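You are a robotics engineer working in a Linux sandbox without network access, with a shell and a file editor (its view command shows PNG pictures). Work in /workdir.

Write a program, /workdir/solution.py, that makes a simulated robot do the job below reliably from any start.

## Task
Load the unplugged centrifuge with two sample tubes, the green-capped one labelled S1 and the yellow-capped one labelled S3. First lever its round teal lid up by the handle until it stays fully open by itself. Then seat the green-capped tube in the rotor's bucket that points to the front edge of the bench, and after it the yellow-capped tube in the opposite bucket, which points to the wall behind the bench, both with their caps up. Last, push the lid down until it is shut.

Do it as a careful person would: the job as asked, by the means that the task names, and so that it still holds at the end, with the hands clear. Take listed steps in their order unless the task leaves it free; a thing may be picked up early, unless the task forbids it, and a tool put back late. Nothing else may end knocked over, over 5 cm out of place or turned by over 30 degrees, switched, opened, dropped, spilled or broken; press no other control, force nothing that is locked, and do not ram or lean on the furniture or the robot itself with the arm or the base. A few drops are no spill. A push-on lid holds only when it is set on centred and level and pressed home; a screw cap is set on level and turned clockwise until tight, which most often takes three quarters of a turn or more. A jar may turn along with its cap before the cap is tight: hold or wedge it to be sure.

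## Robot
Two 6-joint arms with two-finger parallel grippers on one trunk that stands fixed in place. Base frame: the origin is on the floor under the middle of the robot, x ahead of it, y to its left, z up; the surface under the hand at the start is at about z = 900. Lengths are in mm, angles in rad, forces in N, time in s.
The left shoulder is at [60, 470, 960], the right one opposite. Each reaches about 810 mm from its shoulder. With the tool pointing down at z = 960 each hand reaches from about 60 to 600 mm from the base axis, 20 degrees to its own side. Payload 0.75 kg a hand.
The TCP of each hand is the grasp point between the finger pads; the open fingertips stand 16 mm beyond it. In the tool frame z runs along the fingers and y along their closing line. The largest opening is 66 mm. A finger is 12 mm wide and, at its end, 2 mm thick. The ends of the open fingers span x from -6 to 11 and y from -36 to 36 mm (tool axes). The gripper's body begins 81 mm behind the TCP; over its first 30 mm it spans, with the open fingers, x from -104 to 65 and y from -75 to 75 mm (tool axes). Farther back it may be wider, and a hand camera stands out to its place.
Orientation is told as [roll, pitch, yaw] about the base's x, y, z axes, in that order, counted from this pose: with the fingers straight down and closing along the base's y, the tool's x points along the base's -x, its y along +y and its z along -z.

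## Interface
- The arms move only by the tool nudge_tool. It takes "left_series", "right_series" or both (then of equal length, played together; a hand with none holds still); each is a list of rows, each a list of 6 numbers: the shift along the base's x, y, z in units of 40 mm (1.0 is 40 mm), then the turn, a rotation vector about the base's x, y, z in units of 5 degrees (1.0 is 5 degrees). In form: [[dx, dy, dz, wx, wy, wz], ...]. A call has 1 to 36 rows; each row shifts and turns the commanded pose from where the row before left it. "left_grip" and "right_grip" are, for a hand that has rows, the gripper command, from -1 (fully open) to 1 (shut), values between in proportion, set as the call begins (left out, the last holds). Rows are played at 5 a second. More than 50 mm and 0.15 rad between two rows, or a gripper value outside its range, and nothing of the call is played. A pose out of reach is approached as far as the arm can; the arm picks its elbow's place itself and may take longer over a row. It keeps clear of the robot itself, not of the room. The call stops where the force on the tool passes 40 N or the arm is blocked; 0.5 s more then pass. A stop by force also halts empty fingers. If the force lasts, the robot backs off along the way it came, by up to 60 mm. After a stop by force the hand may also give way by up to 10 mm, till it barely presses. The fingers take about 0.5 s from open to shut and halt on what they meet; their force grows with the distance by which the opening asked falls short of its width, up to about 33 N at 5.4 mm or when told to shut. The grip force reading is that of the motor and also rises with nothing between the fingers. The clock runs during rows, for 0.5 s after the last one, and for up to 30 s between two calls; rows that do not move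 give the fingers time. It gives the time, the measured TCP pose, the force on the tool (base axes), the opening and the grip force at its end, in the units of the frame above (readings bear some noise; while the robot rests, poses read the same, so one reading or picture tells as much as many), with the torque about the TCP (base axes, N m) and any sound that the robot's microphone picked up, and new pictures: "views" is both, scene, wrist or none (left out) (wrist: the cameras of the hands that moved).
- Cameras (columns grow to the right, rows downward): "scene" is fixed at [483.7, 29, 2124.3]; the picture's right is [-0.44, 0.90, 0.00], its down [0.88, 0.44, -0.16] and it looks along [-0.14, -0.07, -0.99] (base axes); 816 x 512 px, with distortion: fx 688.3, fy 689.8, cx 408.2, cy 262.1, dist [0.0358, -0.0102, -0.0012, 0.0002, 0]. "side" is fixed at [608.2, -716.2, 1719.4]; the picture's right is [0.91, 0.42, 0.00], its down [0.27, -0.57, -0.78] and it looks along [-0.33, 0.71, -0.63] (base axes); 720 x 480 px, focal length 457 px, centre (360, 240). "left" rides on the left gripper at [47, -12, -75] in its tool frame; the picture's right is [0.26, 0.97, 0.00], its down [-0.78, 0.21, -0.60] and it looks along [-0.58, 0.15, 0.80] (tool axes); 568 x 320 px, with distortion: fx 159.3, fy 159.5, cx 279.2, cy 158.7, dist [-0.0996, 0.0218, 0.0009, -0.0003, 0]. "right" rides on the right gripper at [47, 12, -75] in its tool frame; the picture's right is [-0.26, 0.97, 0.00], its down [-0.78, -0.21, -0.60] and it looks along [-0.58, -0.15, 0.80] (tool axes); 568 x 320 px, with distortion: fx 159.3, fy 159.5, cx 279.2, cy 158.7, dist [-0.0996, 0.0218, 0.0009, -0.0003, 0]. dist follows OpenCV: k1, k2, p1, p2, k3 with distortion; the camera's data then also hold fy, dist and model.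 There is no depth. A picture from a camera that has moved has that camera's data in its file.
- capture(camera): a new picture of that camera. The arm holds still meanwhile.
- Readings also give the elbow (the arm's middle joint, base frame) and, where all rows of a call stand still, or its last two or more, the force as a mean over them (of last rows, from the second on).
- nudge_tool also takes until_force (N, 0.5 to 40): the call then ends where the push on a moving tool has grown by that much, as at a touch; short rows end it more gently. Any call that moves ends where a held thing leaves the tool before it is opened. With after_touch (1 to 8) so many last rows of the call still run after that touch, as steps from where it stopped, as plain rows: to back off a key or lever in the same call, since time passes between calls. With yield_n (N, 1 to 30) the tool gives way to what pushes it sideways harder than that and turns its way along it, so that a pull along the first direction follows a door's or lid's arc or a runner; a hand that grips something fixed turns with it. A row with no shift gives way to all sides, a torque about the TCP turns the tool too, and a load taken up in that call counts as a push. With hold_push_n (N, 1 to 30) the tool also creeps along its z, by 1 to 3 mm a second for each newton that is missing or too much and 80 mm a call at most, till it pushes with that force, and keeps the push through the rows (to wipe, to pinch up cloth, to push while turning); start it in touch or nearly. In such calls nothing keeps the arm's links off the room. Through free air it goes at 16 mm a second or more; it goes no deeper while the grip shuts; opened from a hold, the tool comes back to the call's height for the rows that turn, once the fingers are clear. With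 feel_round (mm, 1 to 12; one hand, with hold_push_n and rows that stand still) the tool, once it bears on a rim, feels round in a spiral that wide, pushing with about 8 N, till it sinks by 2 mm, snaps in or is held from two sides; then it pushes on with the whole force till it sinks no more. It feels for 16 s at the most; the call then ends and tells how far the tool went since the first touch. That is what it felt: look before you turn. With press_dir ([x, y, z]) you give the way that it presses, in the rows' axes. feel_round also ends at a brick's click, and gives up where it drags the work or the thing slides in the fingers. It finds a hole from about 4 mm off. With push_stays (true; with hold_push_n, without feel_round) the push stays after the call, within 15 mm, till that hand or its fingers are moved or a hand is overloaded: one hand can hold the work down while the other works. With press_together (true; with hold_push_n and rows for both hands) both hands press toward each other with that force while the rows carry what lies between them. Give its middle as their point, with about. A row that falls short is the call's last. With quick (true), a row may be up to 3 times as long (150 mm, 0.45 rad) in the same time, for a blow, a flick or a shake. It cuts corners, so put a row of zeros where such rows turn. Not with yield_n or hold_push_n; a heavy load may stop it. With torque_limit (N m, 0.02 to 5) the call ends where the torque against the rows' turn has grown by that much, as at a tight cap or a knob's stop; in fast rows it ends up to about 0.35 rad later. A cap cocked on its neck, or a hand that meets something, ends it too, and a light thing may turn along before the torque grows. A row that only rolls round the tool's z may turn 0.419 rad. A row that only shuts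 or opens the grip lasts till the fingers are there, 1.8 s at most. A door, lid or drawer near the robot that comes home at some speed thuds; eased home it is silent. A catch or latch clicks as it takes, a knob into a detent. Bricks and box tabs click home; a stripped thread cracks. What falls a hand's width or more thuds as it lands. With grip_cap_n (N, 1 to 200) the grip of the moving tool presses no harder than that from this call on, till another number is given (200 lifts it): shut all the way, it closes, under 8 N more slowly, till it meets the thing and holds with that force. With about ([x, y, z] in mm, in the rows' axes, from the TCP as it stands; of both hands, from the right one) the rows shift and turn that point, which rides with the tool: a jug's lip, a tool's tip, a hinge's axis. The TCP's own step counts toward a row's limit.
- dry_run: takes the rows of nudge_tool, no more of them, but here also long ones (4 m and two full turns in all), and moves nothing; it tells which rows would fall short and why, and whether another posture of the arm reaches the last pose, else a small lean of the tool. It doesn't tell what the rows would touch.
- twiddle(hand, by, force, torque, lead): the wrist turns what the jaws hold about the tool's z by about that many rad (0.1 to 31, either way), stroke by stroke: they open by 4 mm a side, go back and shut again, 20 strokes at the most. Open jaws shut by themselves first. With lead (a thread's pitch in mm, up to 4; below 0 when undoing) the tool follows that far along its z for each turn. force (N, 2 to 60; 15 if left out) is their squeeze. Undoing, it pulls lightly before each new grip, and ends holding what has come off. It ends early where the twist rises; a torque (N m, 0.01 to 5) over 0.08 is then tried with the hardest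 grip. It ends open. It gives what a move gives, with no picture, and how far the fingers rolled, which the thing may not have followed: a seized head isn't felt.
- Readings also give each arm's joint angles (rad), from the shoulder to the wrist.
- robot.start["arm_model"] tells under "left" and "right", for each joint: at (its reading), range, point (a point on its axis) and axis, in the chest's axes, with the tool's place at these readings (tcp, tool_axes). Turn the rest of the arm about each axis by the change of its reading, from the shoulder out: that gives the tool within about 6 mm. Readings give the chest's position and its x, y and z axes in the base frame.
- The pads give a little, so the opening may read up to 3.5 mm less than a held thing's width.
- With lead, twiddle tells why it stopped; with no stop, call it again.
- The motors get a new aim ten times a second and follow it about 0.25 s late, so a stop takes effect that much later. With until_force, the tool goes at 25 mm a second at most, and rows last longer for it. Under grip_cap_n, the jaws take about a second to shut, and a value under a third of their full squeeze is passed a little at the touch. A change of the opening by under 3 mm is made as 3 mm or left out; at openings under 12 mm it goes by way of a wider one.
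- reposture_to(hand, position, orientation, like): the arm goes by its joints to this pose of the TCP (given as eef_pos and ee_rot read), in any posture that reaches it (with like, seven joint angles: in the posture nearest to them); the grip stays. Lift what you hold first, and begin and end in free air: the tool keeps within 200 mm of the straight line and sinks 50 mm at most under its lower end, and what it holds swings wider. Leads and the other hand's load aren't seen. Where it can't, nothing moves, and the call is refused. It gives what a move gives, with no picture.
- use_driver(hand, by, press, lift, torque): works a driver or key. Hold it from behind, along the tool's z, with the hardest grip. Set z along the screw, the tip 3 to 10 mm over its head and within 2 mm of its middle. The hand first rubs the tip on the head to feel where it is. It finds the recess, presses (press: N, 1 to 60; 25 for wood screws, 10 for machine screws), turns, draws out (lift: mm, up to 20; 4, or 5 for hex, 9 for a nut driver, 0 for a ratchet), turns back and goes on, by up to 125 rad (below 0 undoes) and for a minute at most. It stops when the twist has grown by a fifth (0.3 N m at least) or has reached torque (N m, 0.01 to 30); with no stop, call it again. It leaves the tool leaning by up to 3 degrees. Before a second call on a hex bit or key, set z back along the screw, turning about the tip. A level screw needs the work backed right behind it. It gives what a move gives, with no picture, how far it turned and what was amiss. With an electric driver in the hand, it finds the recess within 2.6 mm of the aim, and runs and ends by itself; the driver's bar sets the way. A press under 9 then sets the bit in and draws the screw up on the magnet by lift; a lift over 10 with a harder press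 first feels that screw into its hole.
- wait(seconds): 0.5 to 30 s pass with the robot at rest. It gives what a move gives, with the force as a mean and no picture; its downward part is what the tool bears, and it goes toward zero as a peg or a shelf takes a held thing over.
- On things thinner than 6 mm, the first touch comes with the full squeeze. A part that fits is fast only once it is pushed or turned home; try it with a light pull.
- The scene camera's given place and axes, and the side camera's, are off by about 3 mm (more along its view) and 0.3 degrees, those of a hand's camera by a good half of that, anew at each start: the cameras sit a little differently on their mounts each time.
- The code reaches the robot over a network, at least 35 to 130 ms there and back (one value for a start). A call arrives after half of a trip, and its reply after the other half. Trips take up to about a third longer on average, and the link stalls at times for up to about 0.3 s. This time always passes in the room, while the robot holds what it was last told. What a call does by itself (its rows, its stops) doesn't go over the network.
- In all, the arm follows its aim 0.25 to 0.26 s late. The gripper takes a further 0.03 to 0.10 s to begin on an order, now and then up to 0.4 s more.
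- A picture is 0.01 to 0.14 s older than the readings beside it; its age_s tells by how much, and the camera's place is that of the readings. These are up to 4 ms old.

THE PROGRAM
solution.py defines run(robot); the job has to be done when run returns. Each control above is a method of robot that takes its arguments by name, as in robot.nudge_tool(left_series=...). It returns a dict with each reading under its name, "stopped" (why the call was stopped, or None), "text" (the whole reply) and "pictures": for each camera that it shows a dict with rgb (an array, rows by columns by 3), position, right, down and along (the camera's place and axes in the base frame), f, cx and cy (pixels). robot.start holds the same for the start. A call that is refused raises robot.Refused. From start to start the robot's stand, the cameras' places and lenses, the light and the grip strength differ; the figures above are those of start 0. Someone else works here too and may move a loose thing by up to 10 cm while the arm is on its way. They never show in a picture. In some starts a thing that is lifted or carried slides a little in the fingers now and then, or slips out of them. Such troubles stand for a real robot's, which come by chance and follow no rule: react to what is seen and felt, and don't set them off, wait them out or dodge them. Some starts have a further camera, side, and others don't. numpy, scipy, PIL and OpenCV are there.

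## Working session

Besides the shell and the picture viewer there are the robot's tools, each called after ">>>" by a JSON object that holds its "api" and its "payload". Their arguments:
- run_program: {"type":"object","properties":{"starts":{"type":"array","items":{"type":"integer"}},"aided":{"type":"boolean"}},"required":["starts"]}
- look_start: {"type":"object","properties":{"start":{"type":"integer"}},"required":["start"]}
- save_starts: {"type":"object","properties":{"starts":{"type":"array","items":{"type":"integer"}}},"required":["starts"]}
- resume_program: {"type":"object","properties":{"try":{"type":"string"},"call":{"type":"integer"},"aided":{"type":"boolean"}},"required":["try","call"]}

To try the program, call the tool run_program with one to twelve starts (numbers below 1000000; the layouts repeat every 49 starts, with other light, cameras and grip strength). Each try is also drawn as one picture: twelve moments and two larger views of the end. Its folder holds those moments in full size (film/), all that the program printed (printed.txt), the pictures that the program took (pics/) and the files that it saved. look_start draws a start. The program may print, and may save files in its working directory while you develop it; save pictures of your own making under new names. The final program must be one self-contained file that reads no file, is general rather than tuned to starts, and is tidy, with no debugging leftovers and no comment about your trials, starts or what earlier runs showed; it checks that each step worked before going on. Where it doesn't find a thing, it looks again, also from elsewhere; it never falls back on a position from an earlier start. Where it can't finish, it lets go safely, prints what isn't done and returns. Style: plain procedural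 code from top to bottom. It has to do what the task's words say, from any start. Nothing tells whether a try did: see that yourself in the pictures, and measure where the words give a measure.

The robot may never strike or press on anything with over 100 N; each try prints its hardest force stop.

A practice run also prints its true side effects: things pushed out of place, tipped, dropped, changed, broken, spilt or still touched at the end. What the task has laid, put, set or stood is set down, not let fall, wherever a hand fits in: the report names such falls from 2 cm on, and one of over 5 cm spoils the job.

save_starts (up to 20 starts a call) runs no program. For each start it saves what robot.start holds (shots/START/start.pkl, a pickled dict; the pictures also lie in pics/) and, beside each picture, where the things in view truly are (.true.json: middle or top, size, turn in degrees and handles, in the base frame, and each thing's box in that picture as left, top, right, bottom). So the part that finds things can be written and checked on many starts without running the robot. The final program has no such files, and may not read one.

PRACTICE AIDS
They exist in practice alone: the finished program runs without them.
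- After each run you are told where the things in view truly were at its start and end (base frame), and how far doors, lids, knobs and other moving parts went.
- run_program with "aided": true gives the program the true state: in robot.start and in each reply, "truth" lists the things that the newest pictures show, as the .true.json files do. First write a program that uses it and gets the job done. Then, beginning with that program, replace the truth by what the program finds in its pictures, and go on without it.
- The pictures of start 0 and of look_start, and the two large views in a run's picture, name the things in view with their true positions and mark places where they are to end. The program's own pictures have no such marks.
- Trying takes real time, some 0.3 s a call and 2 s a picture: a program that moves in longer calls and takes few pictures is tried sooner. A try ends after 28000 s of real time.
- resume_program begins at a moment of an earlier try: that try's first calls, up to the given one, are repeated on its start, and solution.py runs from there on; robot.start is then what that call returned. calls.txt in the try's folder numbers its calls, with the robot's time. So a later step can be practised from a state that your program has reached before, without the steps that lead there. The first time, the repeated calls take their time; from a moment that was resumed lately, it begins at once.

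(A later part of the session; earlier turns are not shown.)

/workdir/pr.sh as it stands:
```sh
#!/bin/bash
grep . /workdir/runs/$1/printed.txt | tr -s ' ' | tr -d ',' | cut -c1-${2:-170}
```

>>> {"api": "run_program", "payload": {"starts": [29,24,14,50], "aided": true}}

```text
start 29: the program ran to its end; ended at 82 s after 36 calls; force stops 0; side effects: none; picture: runs/028_start29/film.png
truly, at the start (base frame, mm): centrifuge lid middle [540.0, 51.0, 1063.0], turned to -0.0 degrees (shut 0.0, open 100.0); sample tube middle [522.0, -200.0, 938.0], turned -90.0 degrees; sample tube middle [522.0, -320.0, 938.0], turned -90.0 degrees; notebook cover middle [490.0, 500.0, 912.0], turned to -0.0 degrees (shut 0.0, open 175.0); notebook middle [490.0, 500.0, 905.0], turned -90.0 degrees; tube cap middle [493.0, -320.0, 938.0], turned -90.0 degrees; bench centrifuge cord middle [557.0, 328.0, 911.0]; tube cap middle [493.0, -200.0, 938.0], turned -90.0 degrees; tube stand middle [540.0, -260.0, 915.0], turned -90.0 degrees; marker pen middle [650.0, 500.0, 909.0], turned -90.0 degrees
truly, at the end (base frame, mm): centrifuge lid middle [540.0, 213.0, 1187.0], turned to 99.9 degrees (shut 0.0, open 100.0); sample tube middle [522.0, -200.0, 938.0], turned -90.0 degrees; left centrifuge bucket top [485.0, 50.0, 980.0], turned 0.0 degrees; sample tube middle [522.0, -320.0, 938.0], turned -90.0 degrees; right centrifuge bucket top [595.0, 50.0, 980.0], turned 0.0 degrees; centrifuge rotor middle [540.0, 50.0, 994.0], turned to 0.0 degrees (shut 0.0, open 360.0); bench centrifuge middle [540.0, 52.0, 976.0], turned 0.0 degrees; centrifuge start button middle [570.0, -82.0, 942.0], slid to -0.0 (shut 0.0, open 3.0); tube cap middle [493.0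, -320.0, 938.0], turned -90.0 degrees; centrifuge stop button middle [598.0, -82.0, 942.0], slid to -0.0 (shut 0.0, open 3.0); tube cap middle [493.0, -200.0, 938.0], turned -90.0 degrees; centrifuge mains switch middle [635.0, -84.0, 941.0], turned to -12.0 degrees (shut -12.0, open 12.0); tube stand middle [540.0, -260.0, 915.0], turned -90.0 degrees; bench centrifuge cord middle [557.0, 328.0, 911.0]
truly, parts that move: centrifuge lid turns from 0 (shut) to 100 (open) degrees: -0 at the start, -0 to 99.9 on the way, 99.9 at the end; notebook cover turns from 0 (shut) to 175 (open) degrees: -0 at the start, -0 to -0 on the way, -0 at the end; centrifuge rotor turns from 0 (shut) to 360 (open) degrees: -0 at the start, -0 to -0 on the way, 0 at the end; centrifuge start button slides from 0 (shut) to 3 (open) mm: -0 at the start, -0 to -0 on the way, -0 at the end; centrifuge stop button slides from 0 (shut) to 3 (open) mm: -0 at the start, -0 to -0 on the way, -0 at the end; centrifuge mains switch turns from -12 (shut) to 12 (open) degrees: -12 at the start, -12 to -12 on the way, -12 at the end

start 24: the program ran to its end; ended at 106 s after 55 calls; force stops 10, the hardest at 40 N; side effects: none; picture: runs/028_start24/film.png
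truly, at the start (base frame, mm): centrifuge lid middle [540.0, 51.0, 1063.0], turned to -0.0 degrees (shut 0.0, open 100.0); sample tube middle [522.0, -200.0, 938.0], turned -90.0 degrees; sample tube middle [522.0, -320.0, 938.0], turned -90.0 degrees; notebook cover middle [490.0, 500.0, 912.0], turned to -0.0 degrees (shut 0.0, open 175.0); notebook middle [490.0, 500.0, 905.0], turned -90.0 degrees; tube cap middle [493.0, -320.0, 938.0], turned -90.0 degrees; bench centrifuge cord middle [557.0, 328.0, 911.0]; tube cap middle [493.0, -200.0, 938.0], turned -90.0 degrees; tube stand middle [540.0, -260.0, 915.0], turned -90.0 degrees; marker pen middle [650.0, 500.0, 909.0], turned -90.0 degrees
truly, at the end (base frame, mm): centrifuge lid middle [539.0, 213.0, 1187.0], turned to 100.0 degrees (shut 0.0, open 100.0); sample tube middle [522.0, -200.0, 938.0], turned -90.0 degrees; left centrifuge bucket top [485.0, 50.0, 980.0], turned 0.0 degrees; sample tube middle [522.0, -320.0, 938.0], turned -90.0 degrees; right centrifuge bucket top [595.0, 51.0, 980.0], turned 0.0 degrees; centrifuge rotor middle [540.0, 50.0, 994.0], turned to 0.0 degrees (shut 0.0, open 360.0); bench centrifuge middle [540.0, 52.0, 976.0], turned 0.0 degrees; tube cap middle [493.0, -320.0, 938.0], turned -90.0 degrees; centrifuge start button middle [570.0, -81.0, 942.0], slid to -0.0 (shut 0.0, open 3.0); tube cap middle [493.0, -200.0, 938.0], turned -90.0 degrees; centrifuge stop button middle [598.0, -81.0, 942.0], slid to -0.0 (shut 0.0, open 3.0); centrifuge mains switch middle [635.0, -84.0, 941.0], turned to -12.0 degrees (shut -12.0, open 12.0); tube stand middle [540.0, -260.0, 915.0], turned -90.0 degrees
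truly, parts that move: centrifuge lid turns from 0 (shut) to 100 (open) degrees: -0 at the start, -0 to 100 on the way, 100 at the end; notebook cover turns from 0 (shut) to 175 (open) degrees: -0 at the start, -0 to -0 on the way, -0 at the end; centrifuge rotor turns from 0 (shut) to 360 (open) degrees: -0 at the start, -0 to -0 on the way, 0 at the end; centrifuge start button slides from 0 (shut) to 3 (open) mm: -0 at the start, -0 to -0 on the way, -0 at the end; centrifuge stop button slides from 0 (shut) to 3 (open) mm: -0 at the start, -0 to -0 on the way, -0 at the end; centrifuge mains switch turns from -12 (shut) to 12 (open) degrees: -12 at the start, -12 to -12 on the way, -12 at the end

start 14: the program ran to its end; ended at 117 s after 59 calls; force stops 1, the hardest at 40 N; side effects: none; picture: runs/028_start14/film.png
truly, at the start (base frame, mm): centrifuge lid middle [540.0, 51.0, 1063.0], turned to -0.0 degrees (shut 0.0, open 100.0); sample tube middle [522.0, -200.0, 938.0], turned -90.0 degrees; left centrifuge bucket top [485.0, 50.0, 980.0], turned 0.0 degrees; sample tube middle [522.0, -320.0, 938.0], turned -90.0 degrees; notebook cover middle [490.0, 500.0, 912.0], turned to -0.0 degrees (shut 0.0, open 175.0); notebook middle [490.0, 500.0, 905.0], turned -90.0 degrees; tube cap middle [493.0, -320.0, 938.0], turned -90.0 degrees; bench centrifuge cord middle [557.0, 328.0, 911.0]; tube cap middle [493.0, -200.0, 938.0], turned -90.0 degrees; tube stand middle [540.0, -260.0, 915.0], turned -90.0 degrees; marker pen middle [650.0, 500.0, 909.0], turned -90.0 degrees
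truly, at the end (base frame, mm): centrifuge lid middle [566.0, 221.0, 1187.0], turned to 99.3 degrees (shut 0.0, open 100.0); sample tube middle [522.0, -200.0, 938.0], turned -90.0 degrees; left centrifuge bucket top [495.0, 67.0, 980.0], turned -7.0 degrees; sample tube middle [522.0, -320.0, 938.0], turned -90.0 degrees; right centrifuge bucket top [605.0, 54.0, 980.0], turned -7.0 degrees; centrifuge rotor middle [550.0, 60.0, 994.0], turned to -1.1 degrees (shut 0.0, open 360.0); bench centrifuge middle [550.0, 62.0, 976.0], turned -5.0 degrees; centrifuge start button middle [567.0, -74.0, 942.0], slid to -0.0 (shut 0.0, open 3.0); centrifuge stop button middle [595.0, -76.0, 942.0], slid to -0.0 (shut 0.0, open 3.0); tube cap middle [493.0, -320.0, 938.0], turned -90.0 degrees; centrifuge mains switch middle [632.0, -83.0, 941.0], turned to -12.0 degrees (shut -12.0, open 12.0); tube cap middle [493.0, -200.0, 938.0], turned -90.0 degrees; tube stand middle [540.0, -260.0, 915.0], turned -90.0 degrees; bench centrifuge cord middle [559.0, 339.0, 911.0]
truly, parts that move: centrifuge lid turns from 0 (shut) to 100 (open) degrees: -0 at the start, -0 to 100 on the way, 99.3 at the end; notebook cover turns from 0 (shut) to 175 (open) degrees: -0 at the start, -0 to -0 on the way, -0 at the end; centrifuge rotor turns from 0 (shut) to 360 (open) degrees: -0 at the start, -1.1 to -0 on the way, -1.1 at the end; centrifuge start button slides from 0 (shut) to 3 (open) mm: -0 at the start, -0 to -0 on the way, -0 at the end; centrifuge stop button slides from 0 (shut) to 3 (open) mm: -0 at the start, -0 to -0 on the way, -0 at the end; centrifuge mains switch turns from -12 (shut) to 12 (open) degrees: -12 at the start, -12 to -12 on the way, -12 at the end

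start 50: the program ran to its end; ended at 77 s after 33 calls; force stops 0; side effects: none; picture: runs/028_start50/film.png
truly, at the start (base frame, mm): centrifuge lid middle [590.0, 101.0, 1063.0], turned to -0.0 degrees (shut 0.0, open 100.0); sample tube middle [572.0, -150.0, 938.0], turned -90.0 degrees; sample tube middle [572.0, -270.0, 938.0], turned -90.0 degrees; notebook cover middle [540.0, 550.0, 912.0], turned to -0.0 degrees (shut 0.0, open 175.0); notebook middle [540.0, 550.0, 905.0], turned -90.0 degrees; tube cap middle [543.0, -270.0, 938.0], turned -90.0 degrees; bench centrifuge cord middle [607.0, 378.0, 911.0]
truly, at the end (base frame, mm): centrifuge lid middle [590.0, 263.0, 1187.0], turned to 100.0 degrees (shut 0.0, open 100.0); sample tube middle [572.0, -150.0, 938.0], turned -90.0 degrees; left centrifuge bucket top [535.0, 100.0, 980.0], turned 0.0 degrees; sample tube middle [572.0, -270.0, 938.0], turned -90.0 degrees; right centrifuge bucket top [645.0, 100.0, 980.0], turned 0.0 degrees; centrifuge rotor middle [590.0, 100.0, 994.0], turned to 0.0 degrees (shut 0.0, open 360.0); bench centrifuge middle [590.0, 102.0, 976.0], turned 0.0 degrees; centrifuge start button middle [620.0, -32.0, 942.0], slid to -0.0 (shut 0.0, open 3.0); centrifuge stop button middle [648.0, -32.0, 942.0], slid to -0.0 (shut 0.0, open 3.0); tube cap middle [543.0, -150.0, 938.0], turned -90.0 degrees; centrifuge mains switch middle [685.0, -34.0, 941.0], turned to -12.0 degrees (shut -12.0, open 12.0); tube cap middle [543.0, -270.0, 938.0], turned -90.0 degrees; tube stand middle [590.0, -210.0, 915.0], turned -90.0 degrees
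truly, parts that move: centrifuge lid turns from 0 (shut) to 100 (open) degrees: -0 at the start, -0 to 100 on the way, 100 at the end; notebook cover turns from 0 (shut) to 175 (open) degrees: -0 at the start, -0 to -0 on the way, -0 at the end; centrifuge rotor turns from 0 (shut) to 360 (open) degrees: -0 at the start, -0 to -0 on the way, 0 at the end; centrifuge start button slides from 0 (shut) to 3 (open) mm: -0 at the start, -0 to -0 on the way, -0 at the end; centrifuge stop button slides from 0 (shut) to 3 (open) mm: -0 at the start, -0 to -0 on the way, -0 at the end; centrifuge mains switch turns from -12 (shut) to 12 (open) degrees: -12 at the start, -12 to -12 on the way, -12 at the end
```

```bash
cd /workdir && for s in 29 24 14 50; do echo == $s; ./pr.sh 028_start$s 150 | grep -v 'fit\[' | tail -n +3 | sed 's/ l t [0-9.]* \[[^]]*\]//; s/ q \[.*//; s/(left hand.*//; s/\] \[.*offsets.*/]/' | tr '\n' ';' ; echo; done
```

```text
== 29
[10] aim 2.9 lid 2.5 extra 0.2 F [ -8. -2. -13.] gap 9.8;[11] aim 5.4 lid 5.4 extra 0.2 F [ -3. -5. -12.] gap 9.8;[12] aim 10.9 lid 12.7 extra -1.0 F [ 12. -28. 4.] gap 9.8;[13] aim 25.5 lid 27.6 extra -2.3 F [ 14. -26. 5.] gap 9.8;[14] aim 50.5 lid 52.9 extra -3.7 F [ 18. -15. 1.] gap 9.8;[15] aim 75.9 lid 76.8 extra -4.3 F [ 34. -14. 10.] gap 9.8; believe l [-0.1 -7.9 -0.3];[17] aim 95.4 lid 90.8 extra -2.6 F [34. -9. 11.] gap 9.9; believe l [ 0.5 -0.4 0.3];[19] aim 95.4 lid 93.0 extra -1.1 F [29. -9. 8.] gap 9.8; believe l [ 0.4 -0.4 -0.2];[21] aim 95.8 lid 94.0 extra -0.1 F [24. -8. 6.] gap 9.8; believe l [ 0.6 -0.4 0.1];[23] aim 96.9 lid 95.2 extra 0.9 F [22. -7. 6.] gap 9.8; believe l [-0.1 -0.3 0.2];[25] aim 98.0 lid 96.4 extra 1.8 F [20. -7. 4.] gap 9.8; believe l [ 0.2 -0.8 0.3];[27] aim 99.3 lid 98.1 extra 2.4 F [17.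 -8. 6.] gap 9.8; believe l [-0.3 -0. -0.2];[29] aim 100.6 lid 99.6 extra 3.0 F [16. -8. 6.] gap 9.8;True 99.6296320577588;real 152 calls 36;
== 24
 [10] t=19.2 stopped in row 4 ;[10] aim 2.9 lid 2.5 extra 0.0 F [-10. 12. -7.] gap 9.8;[11] aim 5.3 lid 9.2 extra -2.3 F [ 9. -19. 1.] gap 9.8;[12] aim 18.3 lid 22.3 extra -4.7 F [ 19. -28. 7.] gap 9.0;[13] aim 44.5 lid 46.2 extra -5.8 F [ 25. -18. 6.] gap 7.8;[14] aim 69.1 lid 68.2 extra -5.2 F [ 34. -14. 10.] gap 7.5; [15] t=37.4 stopped in row 17 ;[15] aim 91.1 lid 82.3 extra -5.2 F [-8. 6. -7.] gap 7.2; [16] t=38.9 stopped in row 5 ;[16] aim 95.4 lid 83.5 extra -5.2 F [-5. 3. -5.] gap 7.2; [17] t=40.5 stopped in row 6 ; believe l [ -3. 14.1 -12.1];[18] aim 95.4 lid 88.8 extra -5.2 F [-6. 4. -7.] gap 7.2; [19] t=44.0 stopped in row 7 ; believe l [ 1.1 0.3 -0.4];[20] aim 95.4 lid 89.9 extra -5.2 F [ 0. 3. -4.] gap 7.2; [21] t=47.2 stopped in row 6 ; believe l [ 0.4 0.2 -0.1];[22] aim 95.4 lid 90.3 extra -5.2 F [7. 1. 1.] gap 7.2; [23] t=50.6 stopped in row 6 ; believe l [ 0.5 -0.1 -0. ];[24] aim 95.4 lid 91.2 extra -5.2 F [5. 1. 0.] gap 7.0; [25] t=53.8 stopped in row 5 ; believe l [-0.2 0.3 0.1];[26] aim 95.4 lid 91.6 extra -5.2 F [ 4. 0. -0.] gap 7.0; [27] t=57.0 stopped in row 5 ; believe l [-0.4 0.3 0. ];[28] aim 95.4 lid 92.3 extra -5.2 F [-1. 0. -1.] gap 7.0; believe l [ 0.8 -0.5 0.1];[30] aim 95.1 lid 91.5 extra -3.1 F [38. 1. 6.] gap 7.0; [31] t=63.0 stopped in row 5 ; believe l [-0.4 1.2 -0.1];[32] aim 95.4 lid 93.0 extra -3.1 F [-1. 1. -2.] gap 7.0; believe l [ 0.7 -0.8 -0.4];[34] aim 95.9 lid 93.0 extra -1.4 F [25. -5. 2.] gap 7.0; believe l [-0.3 0.1 0.4];[36] aim 95.8 lid 93.6 extra -0.0 F [34. -6. 7.] gap 7.0; believe l [-0.2 0.3 0.1];[38] aim 96.5 lid 94.2 extra 1.4 F [27. -7. 6.] gap 7.0; believe l [ 0.1 -0.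 -0.3];[40] aim 97.1 lid 95.1 extra 2.6 F [22. -7. 4.] gap 7.0; believe l [-0.4 0.5 0.1];[42] aim 98.0 lid 96.3 extra 3.7 F [18. -9. 2.] gap 7.0; believe l [ 0.1 0.2 -0.3];[44] aim 99.2 lid 98.0 extra 4.4 F [ 16. -10. 2.] gap 7.0; believe l [ 0.2 -0.2 -0.1];[46] aim 100.6 lid 99.2 extra 5.2 F [ 11. -12. 0.] gap 7.0; believe l [-0.4 0.5 -0. ];[48] aim 100.6 lid 99.8 extra 5.8 F [ 4. -10. -5.] gap 7.0;True 100.0144421565984;real 214 calls 55;
== 14
[10] aim 2.9 lid 2.5 extra 0.3 F [-14. 7. -18.] gap 9.8;[11] aim 5.3 lid 6.1 extra -0.2 F [-13. 5. -19.] gap 9.8;[12] aim 12.2 lid 13.8 extra -1.2 F [ 15. -28. 6.] gap 9.8;[13] aim 27.7 lid 29.9 extra -2.6 F [ 14. -26. 6.] gap 9.8;[14] aim 52.8 lid 54.8 extra -3.8 F [ 19. -16. 4.] gap 9.8;[15] aim 77.7 lid 77.9 extra -3.9 F [ 33. -14. 14.] gap 9.8; [16] t=39.2 stopped in row 11 ; believe l [-6.5 1.6 -6.3];[17] aim 95.4 lid 87.3 extra -3.9 F [-8. 5. -7.] gap 9.8; believe l [ 0.9 -0.8 -0.8];[19] aim 95.4 lid 91.3 extra -1.5 F [37. -9. 10.] gap 9.8; believe l [-1.5 -0.8 0.7];[21] aim 95.4 lid 91.4 extra 0.9 F [ 5. -7. 6.] gap 9.8; believe l [-0.1 0.3 0. ];[23] aim 95.4 lid 91.9 extra 3.1 F [ -3. -10. 6.] gap 9.8; believe l [-3. 0.6 -1.3];[25] aim 95.4 lid 93.9 extra 4.1 F [-10. -7. -0.] gap 9.8; believe l [-4. -0.1 -1.5];[27] aim 96.7 lid 96.1 extra 4.6 F [-20. -7. -5.] gap 9.8; believe l [ 7. 2.5 -2. ];[29] aim 99.0 lid 98.6 extra 5.2 F [-16. -8. -1.] gap 9.8; believe l [-1.4 1.6 -2. ];[31] aim 100.6 lid 100.8 extra 5.3 F [-26. -7. -6.] gap 9.8; believe l [1.4 0.2 3.2]; believe l [ 0.2 -1.4 1.5]; believe l [-1.6 -1.1 1.6];[46] aim 100.0 lid 96.4 extra 2.0 F [-8. -3. 1.] gap 9.8; believe l [-0.9 -0.2 0.1];[48] aim 99.2 lid 96.4 extra 3.6 F [-20. -6. -0.] gap 9.8; believe l [-0.2 -0. 0.2];[50] aim 99.3 lid 98.3 extra 3.9 F [-6. -3.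 2.] gap 9.8; believe l [ 0.4 -0. -0.1];[52] aim 100.6 lid 100.0 extra 4.1 F [-24. -4. -2.] gap 9.8;True 99.33480673002332;real 221 calls 59;
== 50
[10] aim 2.9 lid 4.6 extra -1.1 F [-16. 7. -17.] gap 9.9;[11] aim 9.2 lid 11.0 extra -2.2 F [ 2. -14. -4.] gap 9.7;[12] aim 22.1 lid 25.0 extra -4.0 F [ 4. -14. -4.] gap 9.7;[13] aim 47.9 lid 49.5 extra -4.9 F [ 16. -16. 7.] gap 9.9;[14] aim 72.4 lid 69.9 extra -3.4 F [ 23. -11. 13.] gap 9.9; believe l [ -1.6 -1. -22.4];[16] aim 92.8 lid 88.9 extra -0.3 F [25. -5. 18.] gap 9.9; believe l [ 1.7 -0.1 0.7];[18] aim 95.4 lid 93.4 extra 0.8 F [22. -4. 7.] gap 9.9; believe l [-0. 0.2 -0.1];[20] aim 96.3 lid 94.7 extra 1.8 F [19. -5. 5.] gap 9.9; believe l [-0.6 -0.3 -0.1];[22] aim 97.5 lid 96.2 extra 2.6 F [16. -6. 4.] gap 9.9; believe l [-0.4 0.1 -0.9];[24] aim 99.1 lid 98.1 extra 3.3 F [13. -6. 5.] gap 9.9; believe l [ 0.4 -0.2 -0.2];[26] aim 100.6 lid 99.8 extra 3.7 F [10. -7. 2.] gap 9.9;True 99.9437110573709;real 146 calls 33;
```

View /workdir/a.png

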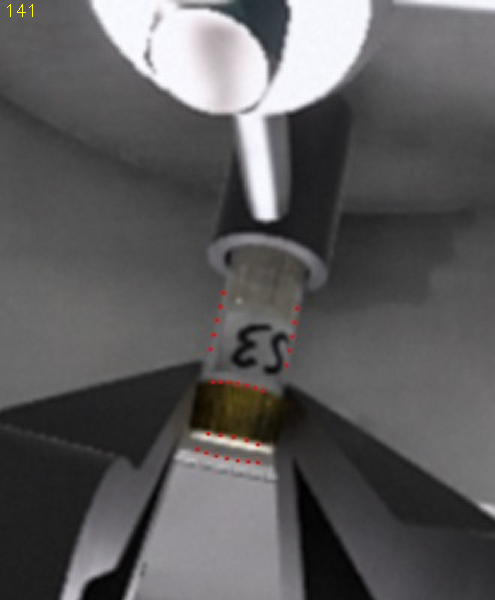

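```bash
cd /workdir && wc -l src/*.py && cat src/g_lid.py
```

```text
   71 src/a_geometry.py
  239 src/b_vision.py
  142 src/d_shapes.py
  162 src/e_find.py
  244 src/f_arm.py
   40 src/f_search.py
  144 src/g_lid.py
  340 src/h_tubes.py
   33 src/i_run.py
 1415 total

# ---------------------------------------------------------------- the lid

LID_FULLY_OPEN = np.radians(100)
LID_LOAD = 10.0    # what it takes to start the lid up by its handle, in N
HANDLE_HOLD = HANDLE - 15 * X
HANDLE_DEPTH = 6.0    # how far beyond the TCP the fingers hold the bar
HANDLE_SLOPES = ([0, 5, 25, 45, 100], [44, 44, 24, 8, -7])    # the tool's slope at some angles of the lid, in degrees
PUSH_SPOT = np.array([-10.0, -50.0, 173.0])


def handle_grasp(arm, centrifuge, angle):
    """The tool's pose on the handle of the lid opened by angle. It turns less than the lid, round the bar."""
    along = unit(HANDLE - apply(inverse(centrifuge), arm["shoulder"]))[0]
    slope = np.radians(np.interp(np.degrees(angle), *HANDLE_SLOPES))
    z = along * X - np.sqrt(1 - along ** 2) * (np.cos(slope) * Y + np.sin(slope) * Z)
    return backed(centrifuge @ pose_along(apply(lid_turn(angle), HANDLE_HOLD), z, np.cross(X, z)), HANDLE_DEPTH)


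def lid_push(arm, centrifuge, angle):
    """The tool's pose with its fingertips on the outside of the lid opened by angle."""
    spot = apply(centrifuge @ lid_turn(angle), PUSH_SPOT)
    part = np.clip(angle / LID_FULLY_OPEN, 0, 1)
    toward = (1 - 0.55 * part) * unit(apply(centrifuge, PUSH_SPOT) - arm["shoulder"]) - 0.55 * part * centrifuge[:3, 1]
    return backed(leaning(spot, bearing(toward), np.radians(50 + 40 * part)), 17)


def lid_angle(centrifuge, point, on_lid):
    """The lid's angle when the spot on_lid of it is at that point."""
    now, shut = apply(inverse(centrifuge), point) - HINGE, on_lid - HINGE
    return np.arctan2(now[2], -now[1]) - np.arctan2(shut[2], -shut[1])


def has_handle(arm):
    return HANDLE_RADIUS < arm["opening"] < 3 * HANDLE_RADIUS


def grasp_handle(arm, machine):
    grasp, lid = handle_grasp(arm, machine["body"], machine["lid"]), machine["body"] @ lid_turn(machine["lid"])
    grip(arm, FULL_OPENING)
    for height in (25, 60):
        swing(arm, raised(backed(grasp, 100), height))
        if locate_hand(arm, look(arm), lid_outline, lid):
            break
    else:
        return False
    settle(arm, raised(backed(grasp, 45), 10), 20, 4)
    if not locate_hand(arm, look(arm), lid_outline, lid):
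        return False
    grip(arm, 28)
    settle(arm, raised(grasp, 2), 10, 2.5)
    grip(arm, 0, 25)
    return has_handle(arm)


def lead_handle(arm, machine, step, extra):
    """Leads the handle along its arc by that step, with the force that bears the lid and so much more."""
    body, goals, forces = machine["body"], [], []
    stray = difference(handle_grasp(arm, body, machine["lid"]), arm["pose"])
    for part in np.linspace(0, 1, int(step / 0.02) + 2)[1:]:
        angle = machine["lid"] + part * step
        way = (body @ lid_turn(angle))[:3, :3] @ unit(np.cross(HANDLE - HINGE, X))
        goals.append(displaced(handle_grasp(arm, body, angle), (1 - part) * stray))
        forces.append((LID_LOAD * np.cos(angle) + extra) * way)
    stopped = follow(arm, goals, forces)
    machine["lid"] = lid_angle(body, apply(arm["pose"], HANDLE_DEPTH * Z), HANDLE)
    return stopped


def lever_lid(arm, machine):
    """Raises the lid until it is fully open or the handle is lost. Where it lags, it is pulled harder."""
    arm["sag"], extra = JOINT_SAG.copy(), 0.0
    for _ in range(24):
        lack = LID_FULLY_OPEN - machine["lid"]
        if lack < np.radians(0.7) or not has_handle(arm) or extra > (12 if lack > 0.14 else 7):
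            break
        step = min(lack - 0.08, np.clip(machine["lid"], 0.05, 0.4)) if lack > 0.14 else min(lack + 0.01, 0.05)
        aim = machine["lid"] + step
        if not lead_handle(arm, machine, step, extra):
            extra += 35 * (aim - machine["lid"])
        if machine["lid"] > np.radians(85):
            refind_centrifuge(scene_view(arm["robot"]), machine, [machine["lid"]])
            handle = apply(machine["body"] @ lid_turn(machine["lid"]), HANDLE_HOLD)
            believe(arm, pose(handle - apply(arm["pose"], HANDLE_DEPTH * Z)) @ arm["pose"])
        DBG(arm, None, 'aim %.1f lid %.1f extra %.1f' % (np.degrees(aim), np.degrees(machine["lid"]), extra))


def pass_over_lid(arm, goal):
    for tool in (arm["pose"], goal):
        way = bearing(apply(tool, -HAND_LENGTH * Z) - arm["shoulder"])
        swing(arm, leaning(arm["shoulder"] + 380 * heading(way) + 440 * Z, way, np.radians(65)))
    swing(arm, goal)


def open_lid(arm, machine):
    if not survey_centrifuge(arm, machine):
        return False
    for _ in range(4):
        if grasp_handle(arm, machine):
            lever_lid(arm, machine)
        slide(arm, arm["pose"])
        grip(arm, 32)
        withdraw(arm, backed(arm["pose"], 70))
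        if machine["lid"] < np.radians(80):
            slide(arm, raised(backed(arm["pose"], 100), 40))
        if not survey_centrifuge(arm, machine):
            return False
        if machine["lid"] > LID_FULLY_OPEN - np.radians(2):
            pass_over_lid(arm, backed(taking_pose(arm, machine), 150))
            return True
    return False


def push_lid(arm, machine):
    """Pushes the lid down with the fingertips. Tells whether its catch clicked or it came to rest on the rim."""
    body, aim, clicks = machine["body"], machine["lid"] + 0.1, arm["clicks"]
    settle(arm, lid_push(arm, body, aim), 15, 4)
    arm["sag"] = JOINT_SAG.copy()
    for _ in range(14):
        step, before = np.clip(aim - 0.17, 0.05, 0.7), machine["lid"]
        angles = np.linspace(aim, aim - step, int(step / 0.025) + 3)[1:]
        stopped = follow(arm, [lid_push(arm, body, angle) for angle in angles])
        machine["lid"] = lid_angle(body, apply(arm["pose"], FINGER_TIP * Z), PUSH_SPOT)
        aim = machine["lid"] if stopped else angles[-1]
        DBG(arm, None, 'aim %.1f lid %.1f' % (np.degrees(aim), np.degrees(machine["lid"])))
        if before - machine["lid"] < step / 3 and machine["lid"] - aim > (0.05 if arm["clicks"] > clicks else 0.16):
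            return machine["lid"] < (0.1 if arm["clicks"] > clicks else 0.04)
    return False


def shut_lid(arm, machine):
    grip(arm, 0)
    survey_centrifuge(arm, machine)
    for _ in range(3):
        pass_over_lid(arm, backed(lid_push(arm, machine["body"], machine["lid"]), 90))
        locate_hand(arm, look(arm), lid_outline, machine["body"] @ lid_turn(machine["lid"]))
        came_home = push_lid(arm, machine)
        withdraw(arm, raised(backed(arm["pose"], 70), 50))
        swing(arm, raised(arm["tool"], 50))
        survey_centrifuge(arm, machine)
        DBG(arm, None, 'seen lid %.1f' % np.degrees(machine["lid"]))
        if came_home and machine["lid"] < 0.15:
            return True
    return False
```

```bash
cd /workdir && cat src/f_arm.py
```

```text
# ---------------------------------------------------------------- moving the arms
# An arm's "read" pose is what its motors tell. Its "pose" also has what the cameras have shown:
# the "offsets" of its joints and the "error" that these leave over.

JOINTS = [0, 1, 3, 4, 5, 6]
JOINT_PLAY = np.array([3, 28, 10, 4, 5, 4]) / 1000      # how far a joint's aim reverses before the joint does
JOINT_SAG = np.array([-1, -14, -13, 2, 6, 0]) / 1000    # aim minus reading in the middle of that play
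JOINT_STIFFNESS = np.array([50, 200, 230, 15, 40, 15])    # N m for each rad by which a joint trails its aim
JOINT_COST = np.array([100, 5000, 5, 5, 5, 15])
HAND_LENGTH = 200.0
WRIST_REACH = 599.0
JOINT_DOUBT = np.radians([1.3, 0.7, 1.1, 3.5, 2.0, 4.5])    # how far a joint may be from its reading
POSE_DOUBT = np.repeat([2.0, 0.01], 3)
METRES = np.repeat([1000.0, 1.0], 3)


def make_arm(robot, hand):
    start = robot.start
    model = start["arm_model"][hand]
    chest = pose(start["chest position"], turn(turn_vector(np.transpose(start["chest axes"]))))
    arm = {"robot": robot, "hand": hand, "sag": JOINT_SAG.copy(), "side": np.zeros(6),
           "offsets": np.zeros(6), "error": np.zeros(6), "doubt": 1.0, "clicks": 0,
           "home": np.array(model["at"])[JOINTS], "range": np.array(model["range"])[JOINTS],
           "points": apply(chest, model["point"])[JOINTS], "axes": unit(model["axis"])[JOINTS] @ chest[:3, :3].T,
           "tool": chest @ pose(model["tcp"], turn(turn_vector(np.transpose(model["tool_axes"]))))}
    take_reading(arm, start)
    arm["command"], arm["shoulder"] = arm["read"], arm["points"][1]
    view = seen_from(arm["read"], make_view(start["pictures"][hand]))
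    fit = fit_outlines(lambda shift: [finger_outline(moved_view(view, pose(shift)))], [3] * 3, 6)
    arm["given mount"], arm["mount"] = view["pose"], pose(fit["values"] * (fit["share"] > 0.4)) @ view["pose"]
    return arm


def displaced(frame, values):
    """The pose shifted by the first three values and turned about its own origin by the next three."""
    return motion(values[:3], values[3:6], frame[:3, 3]) @ frame


def difference(start, goal):
    """The six values that displace one pose to another."""
    return np.r_[goal[:3, 3] - start[:3, 3], turn_vector(goal[:3, :3] @ start[:3, :3].T)]


def take_reading(arm, reply):
    hand = arm["hand"]
    axes = Rotation.from_euler("xyz", reply[hand + "_ee_rot"]).as_matrix() @ np.diag([-1.0, 1.0, -1.0])
    arm["joints"], arm["opening"] = np.array(reply[hand + "_joint angles"])[JOINTS], reply[hand + "_finger_gap"]
    take_pose(arm, pose(reply[hand + "_eef_pos"], axes))


def take_pose(arm, read):
    arm["read"], arm["joints"] = read, posture_read_as(arm, read, arm["joints"])
    arm["pose"] = displaced(read_pose(arm, arm["joints"] + arm["offsets"])[0], arm["error"])


def read_pose(arm, joints):
    """The tool's read pose in a posture, and its Jacobian (metres and rad)."""
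    frame, axes, points = np.eye(4), [], []
    for axis, point, angle in zip(arm["axes"], arm["points"], joints - arm["home"]):
        axes.append(frame[:3, :3] @ axis)
        points.append(apply(frame, point))
        frame = frame @ motion(0, axis * angle, point)
    tool = frame @ arm["tool"]
    return tool, np.hstack([np.cross(axes, tool[:3, 3] - points) / 1000, axes]).T


def posture_read_as(arm, read, joints):
    for _ in range(80):
        tool, jacobian = read_pose(arm, joints)
        step = np.linalg.solve(jacobian.T @ jacobian + 1e-5 * np.eye(6), jacobian.T @ (difference(tool, read) / METRES))
        if np.abs(step).max() < 1e-6:
            break
        joints = np.clip(joints + step * min(1.0, 0.25 / np.abs(step).max()), *arm["range"].T)
    return joints


def posture_for(arm, goal, near=None):
    """The joint readings for a pose, next to the given ones or else with the elbow up and the wrist untwisted.
    A pose that is too far away is drawn toward the shoulder."""
    goal = displaced(goal, -arm["error"])
    wrist = apply(goal, -HAND_LENGTH * Z) - arm["shoulder"]
    goal = pose(unit(wrist) * min(WRIST_REACH - length(wrist), 0)) @ goal
    if near is None:
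        near = [bearing(wrist) * arm["axes"][0, 2], 0.2, 1.5, 0, 0.8, 0]
    return posture_read_as(arm, goal, near + arm["offsets"]) - arm["offsets"]


def stretch(arm, goal):
    """How far the wrist is from the shoulder with the tool in that pose."""
    return length(apply(goal, -HAND_LENGTH * Z) - arm["shoulder"])


def steps_between(start, goal, pace):
    change = difference(start, goal)
    return max(length(change[:3]) / pace, length(change[3:]) / min(pace / 200, 0.12))


def play(arm, aims, **options):
    """Commands the poses one after the other. Gives the reason if the robot stopped on the way."""
    rows = []
    for aim in aims:
        count = int(steps_between(arm["command"], aim, 45)) + 1
        rows += [(difference(arm["command"], aim) / np.repeat([40, np.radians(5)], 3) / count).tolist()] * count
        arm["command"] = aim
    rows.append([0.0] * 6)
    for first in range(0, len(rows), 36):
        reply = arm["robot"].nudge_tool(**{arm["hand"] + "_series": rows[first:first + 36]}, **options)
        take_reading(arm, reply)
        arm["clicks"] += "click" in reply["text"]
        if reply["stopped"]:
            arm["command"] = arm["read"]
            return reply["stopped"]
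    return None


def drive(arm, postures, forces=0):
    """Moves through the postures, each joint aimed beyond its sag and play, and so that the tool exerts the forces."""
    aims, previous = [], arm["joints"]
    for joints, force in zip(postures, np.broadcast_to(forces, (len(postures), 3))):
        arm["side"] = np.clip(arm["side"] + (joints - previous) / 0.002, -1, 1)
        strain = force @ read_pose(arm, joints)[1][:3] / JOINT_STIFFNESS
        aims.append(read_pose(arm, joints + arm["sag"] + arm["side"] * JOINT_PLAY / 2 + strain)[0])
        previous = joints
    return play(arm, aims)


def swing(arm, goal, pace=30):
    """Goes to a pose with all joints turning evenly. Tries once more, slowly, if it is stopped."""
    arm["sag"], arm["doubt"] = JOINT_SAG.copy(), max(arm["doubt"], 0.4)
    for slowness in (1, 3):
        start, end = arm["joints"], posture_for(arm, goal)
        way = [read_pose(arm, joints)[0] for joints in np.linspace(start, end, 9)]
        count = max(8 * max(steps_between(a, b, pace) for a, b in zip(way, way[1:])), np.abs(end - start).max() / 0.15)
        if not drive(arm, np.linspace(start, end, int(count * slowness) + 2)[1:]):
            return
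    if length(difference(arm["pose"], goal)[:3]) > 30:
        raise RuntimeError(f"the {arm['hand']} arm was stopped on its way")


def follow(arm, goals, forces=0):
    """Goes through poses that lie close together."""
    postures = [arm["joints"]]
    for goal in goals:
        postures.append(posture_for(arm, goal, postures[-1]))
    return drive(arm, postures[1:], forces)


def slide(arm, goal, pace=20):
    """Goes to a pose in a straight line."""
    start = arm["pose"]
    parts = np.linspace(0, 1, int(steps_between(start, goal, pace)) + 2)[1:]
    return follow(arm, [displaced(start, part * difference(start, goal)) for part in parts])


def withdraw(arm, goal):
    """Slides away from things, once more if the joints' friction is taken for a touch."""
    if slide(arm, goal, 10):
        slide(arm, goal, 5)


def creep(arm, goal, point, rows=2):
    """Brings a point of the tool to where a nearby goal has it, without the shoulder joint, which sticks most."""
    arm["sag"] = posture_read_as(arm, arm["command"], arm["joints"]) - arm["joints"] - arm["side"] * JOINT_PLAY / 2
    jacobian = read_pose(arm, arm["joints"] + arm["offsets"])[1]
    shifts = 1000 * jacobian[:3] + np.cross(jacobian[3:].T, arm["pose"][:3, :3] @ point).T
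    wanted = np.r_[apply(goal, point) - apply(arm["pose"], point), 30 * difference(arm["pose"], goal)[3:], np.zeros(6)]
    step = np.linalg.lstsq(np.vstack([shifts, 30 * jacobian[3:], np.diag(JOINT_COST)]), wanted, rcond=None)[0]
    return drive(arm, np.linspace(arm["joints"], arm["joints"] + step, rows + 1)[1:])


def home_in(arm, goal, within, point=PAD):
    for _ in range(3):
        if length(apply(goal, point) - apply(arm["pose"], point)) < within or creep(arm, goal, point):
            break


def settle(arm, goal, pace, within, point=PAD):
    """Slides to a pose in free air and corrects what the soft joints leave over."""
    if not slide(arm, goal, pace):
        home_in(arm, goal, within, point)


def grip(arm, opening, force=200):
    """Sets the fingers and gives the opening at which they came to rest."""
    order = {arm["hand"] + "_grip": 1 - 2 * opening / FULL_OPENING, "grip_cap_n": force}
    play(arm, [arm["command"]] * 5, **order)
    return arm["opening"]


def backed(frame, distance):
    return frame @ pose(-distance * Z)


def raised(frame, height):
    return pose(height * Z) @ frame


def leaning(place, angle, tilt, roll=0.0):
    """The tool's pose with its fingers tilted from straight down toward a heading."""
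    z = heading(angle) * np.sin(tilt) - Z * np.cos(tilt)
    return pose_along(place, z, heading(angle + np.pi / 2)) @ pose(0, turn(roll * Z))


def look(arm):
    """A picture from the hand's camera, in the tool's frame and with the fingers hidden."""
    view = make_view(arm["robot"].capture(camera=arm["hand"])["pictures"][arm["hand"]])
    take_pose(arm, view["pose"] @ inverse(arm["given mount"]))
    return hiding(dict(view, pose=arm["mount"]), finger_solids(arm["opening"]), 2)


def error_sources(arm):
    """How the hand is displaced by each joint's doubt, and by the doubt that is left beyond these."""
    jacobian = read_pose(arm, arm["joints"] + arm["offsets"])[1]
    return np.hstack([METRES[:, None] * jacobian * JOINT_DOUBT, 2 * np.diag(POSE_DOUBT)])


def hand_spread(arm):
    """The matrix that makes six values of unit spread a likely displacement of the hand."""
    sources = arm["doubt"] * error_sources(arm)
    return np.linalg.cholesky(sources @ sources.T + np.diag(POSE_DOUBT ** 2))


def believe(arm, tool):
    """Takes that for the tool's true pose."""
    blame = np.linalg.pinv(error_sources(arm)) @ difference(arm["pose"], tool)
    arm["offsets"] = arm["offsets"] + JOINT_DOUBT * blame[:6]
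    arm["error"] = difference(read_pose(arm, arm["joints"] + arm["offsets"])[0], tool)
    arm["pose"], arm["doubt"] = tool, 0.15


def locate_hand(arm, view, outline, thing, needed=0.3):
    """Corrects the hand's pose by a thing of known pose in its picture. Tells whether the thing was seen."""
    spread = hand_spread(arm)

    def tool(values):
        return displaced(arm["pose"], spread @ values)

    fit = fit_outlines(lambda values: [outline(seen_from(thing, moved_view(view, tool(values))))],
                       np.ones(6), int(1 + 11 * arm["doubt"]))
    seen = fit["share"] > needed and fit["support"] > 22
    if seen:
        believe(arm, tool(fit["values"]))
    return seen
```

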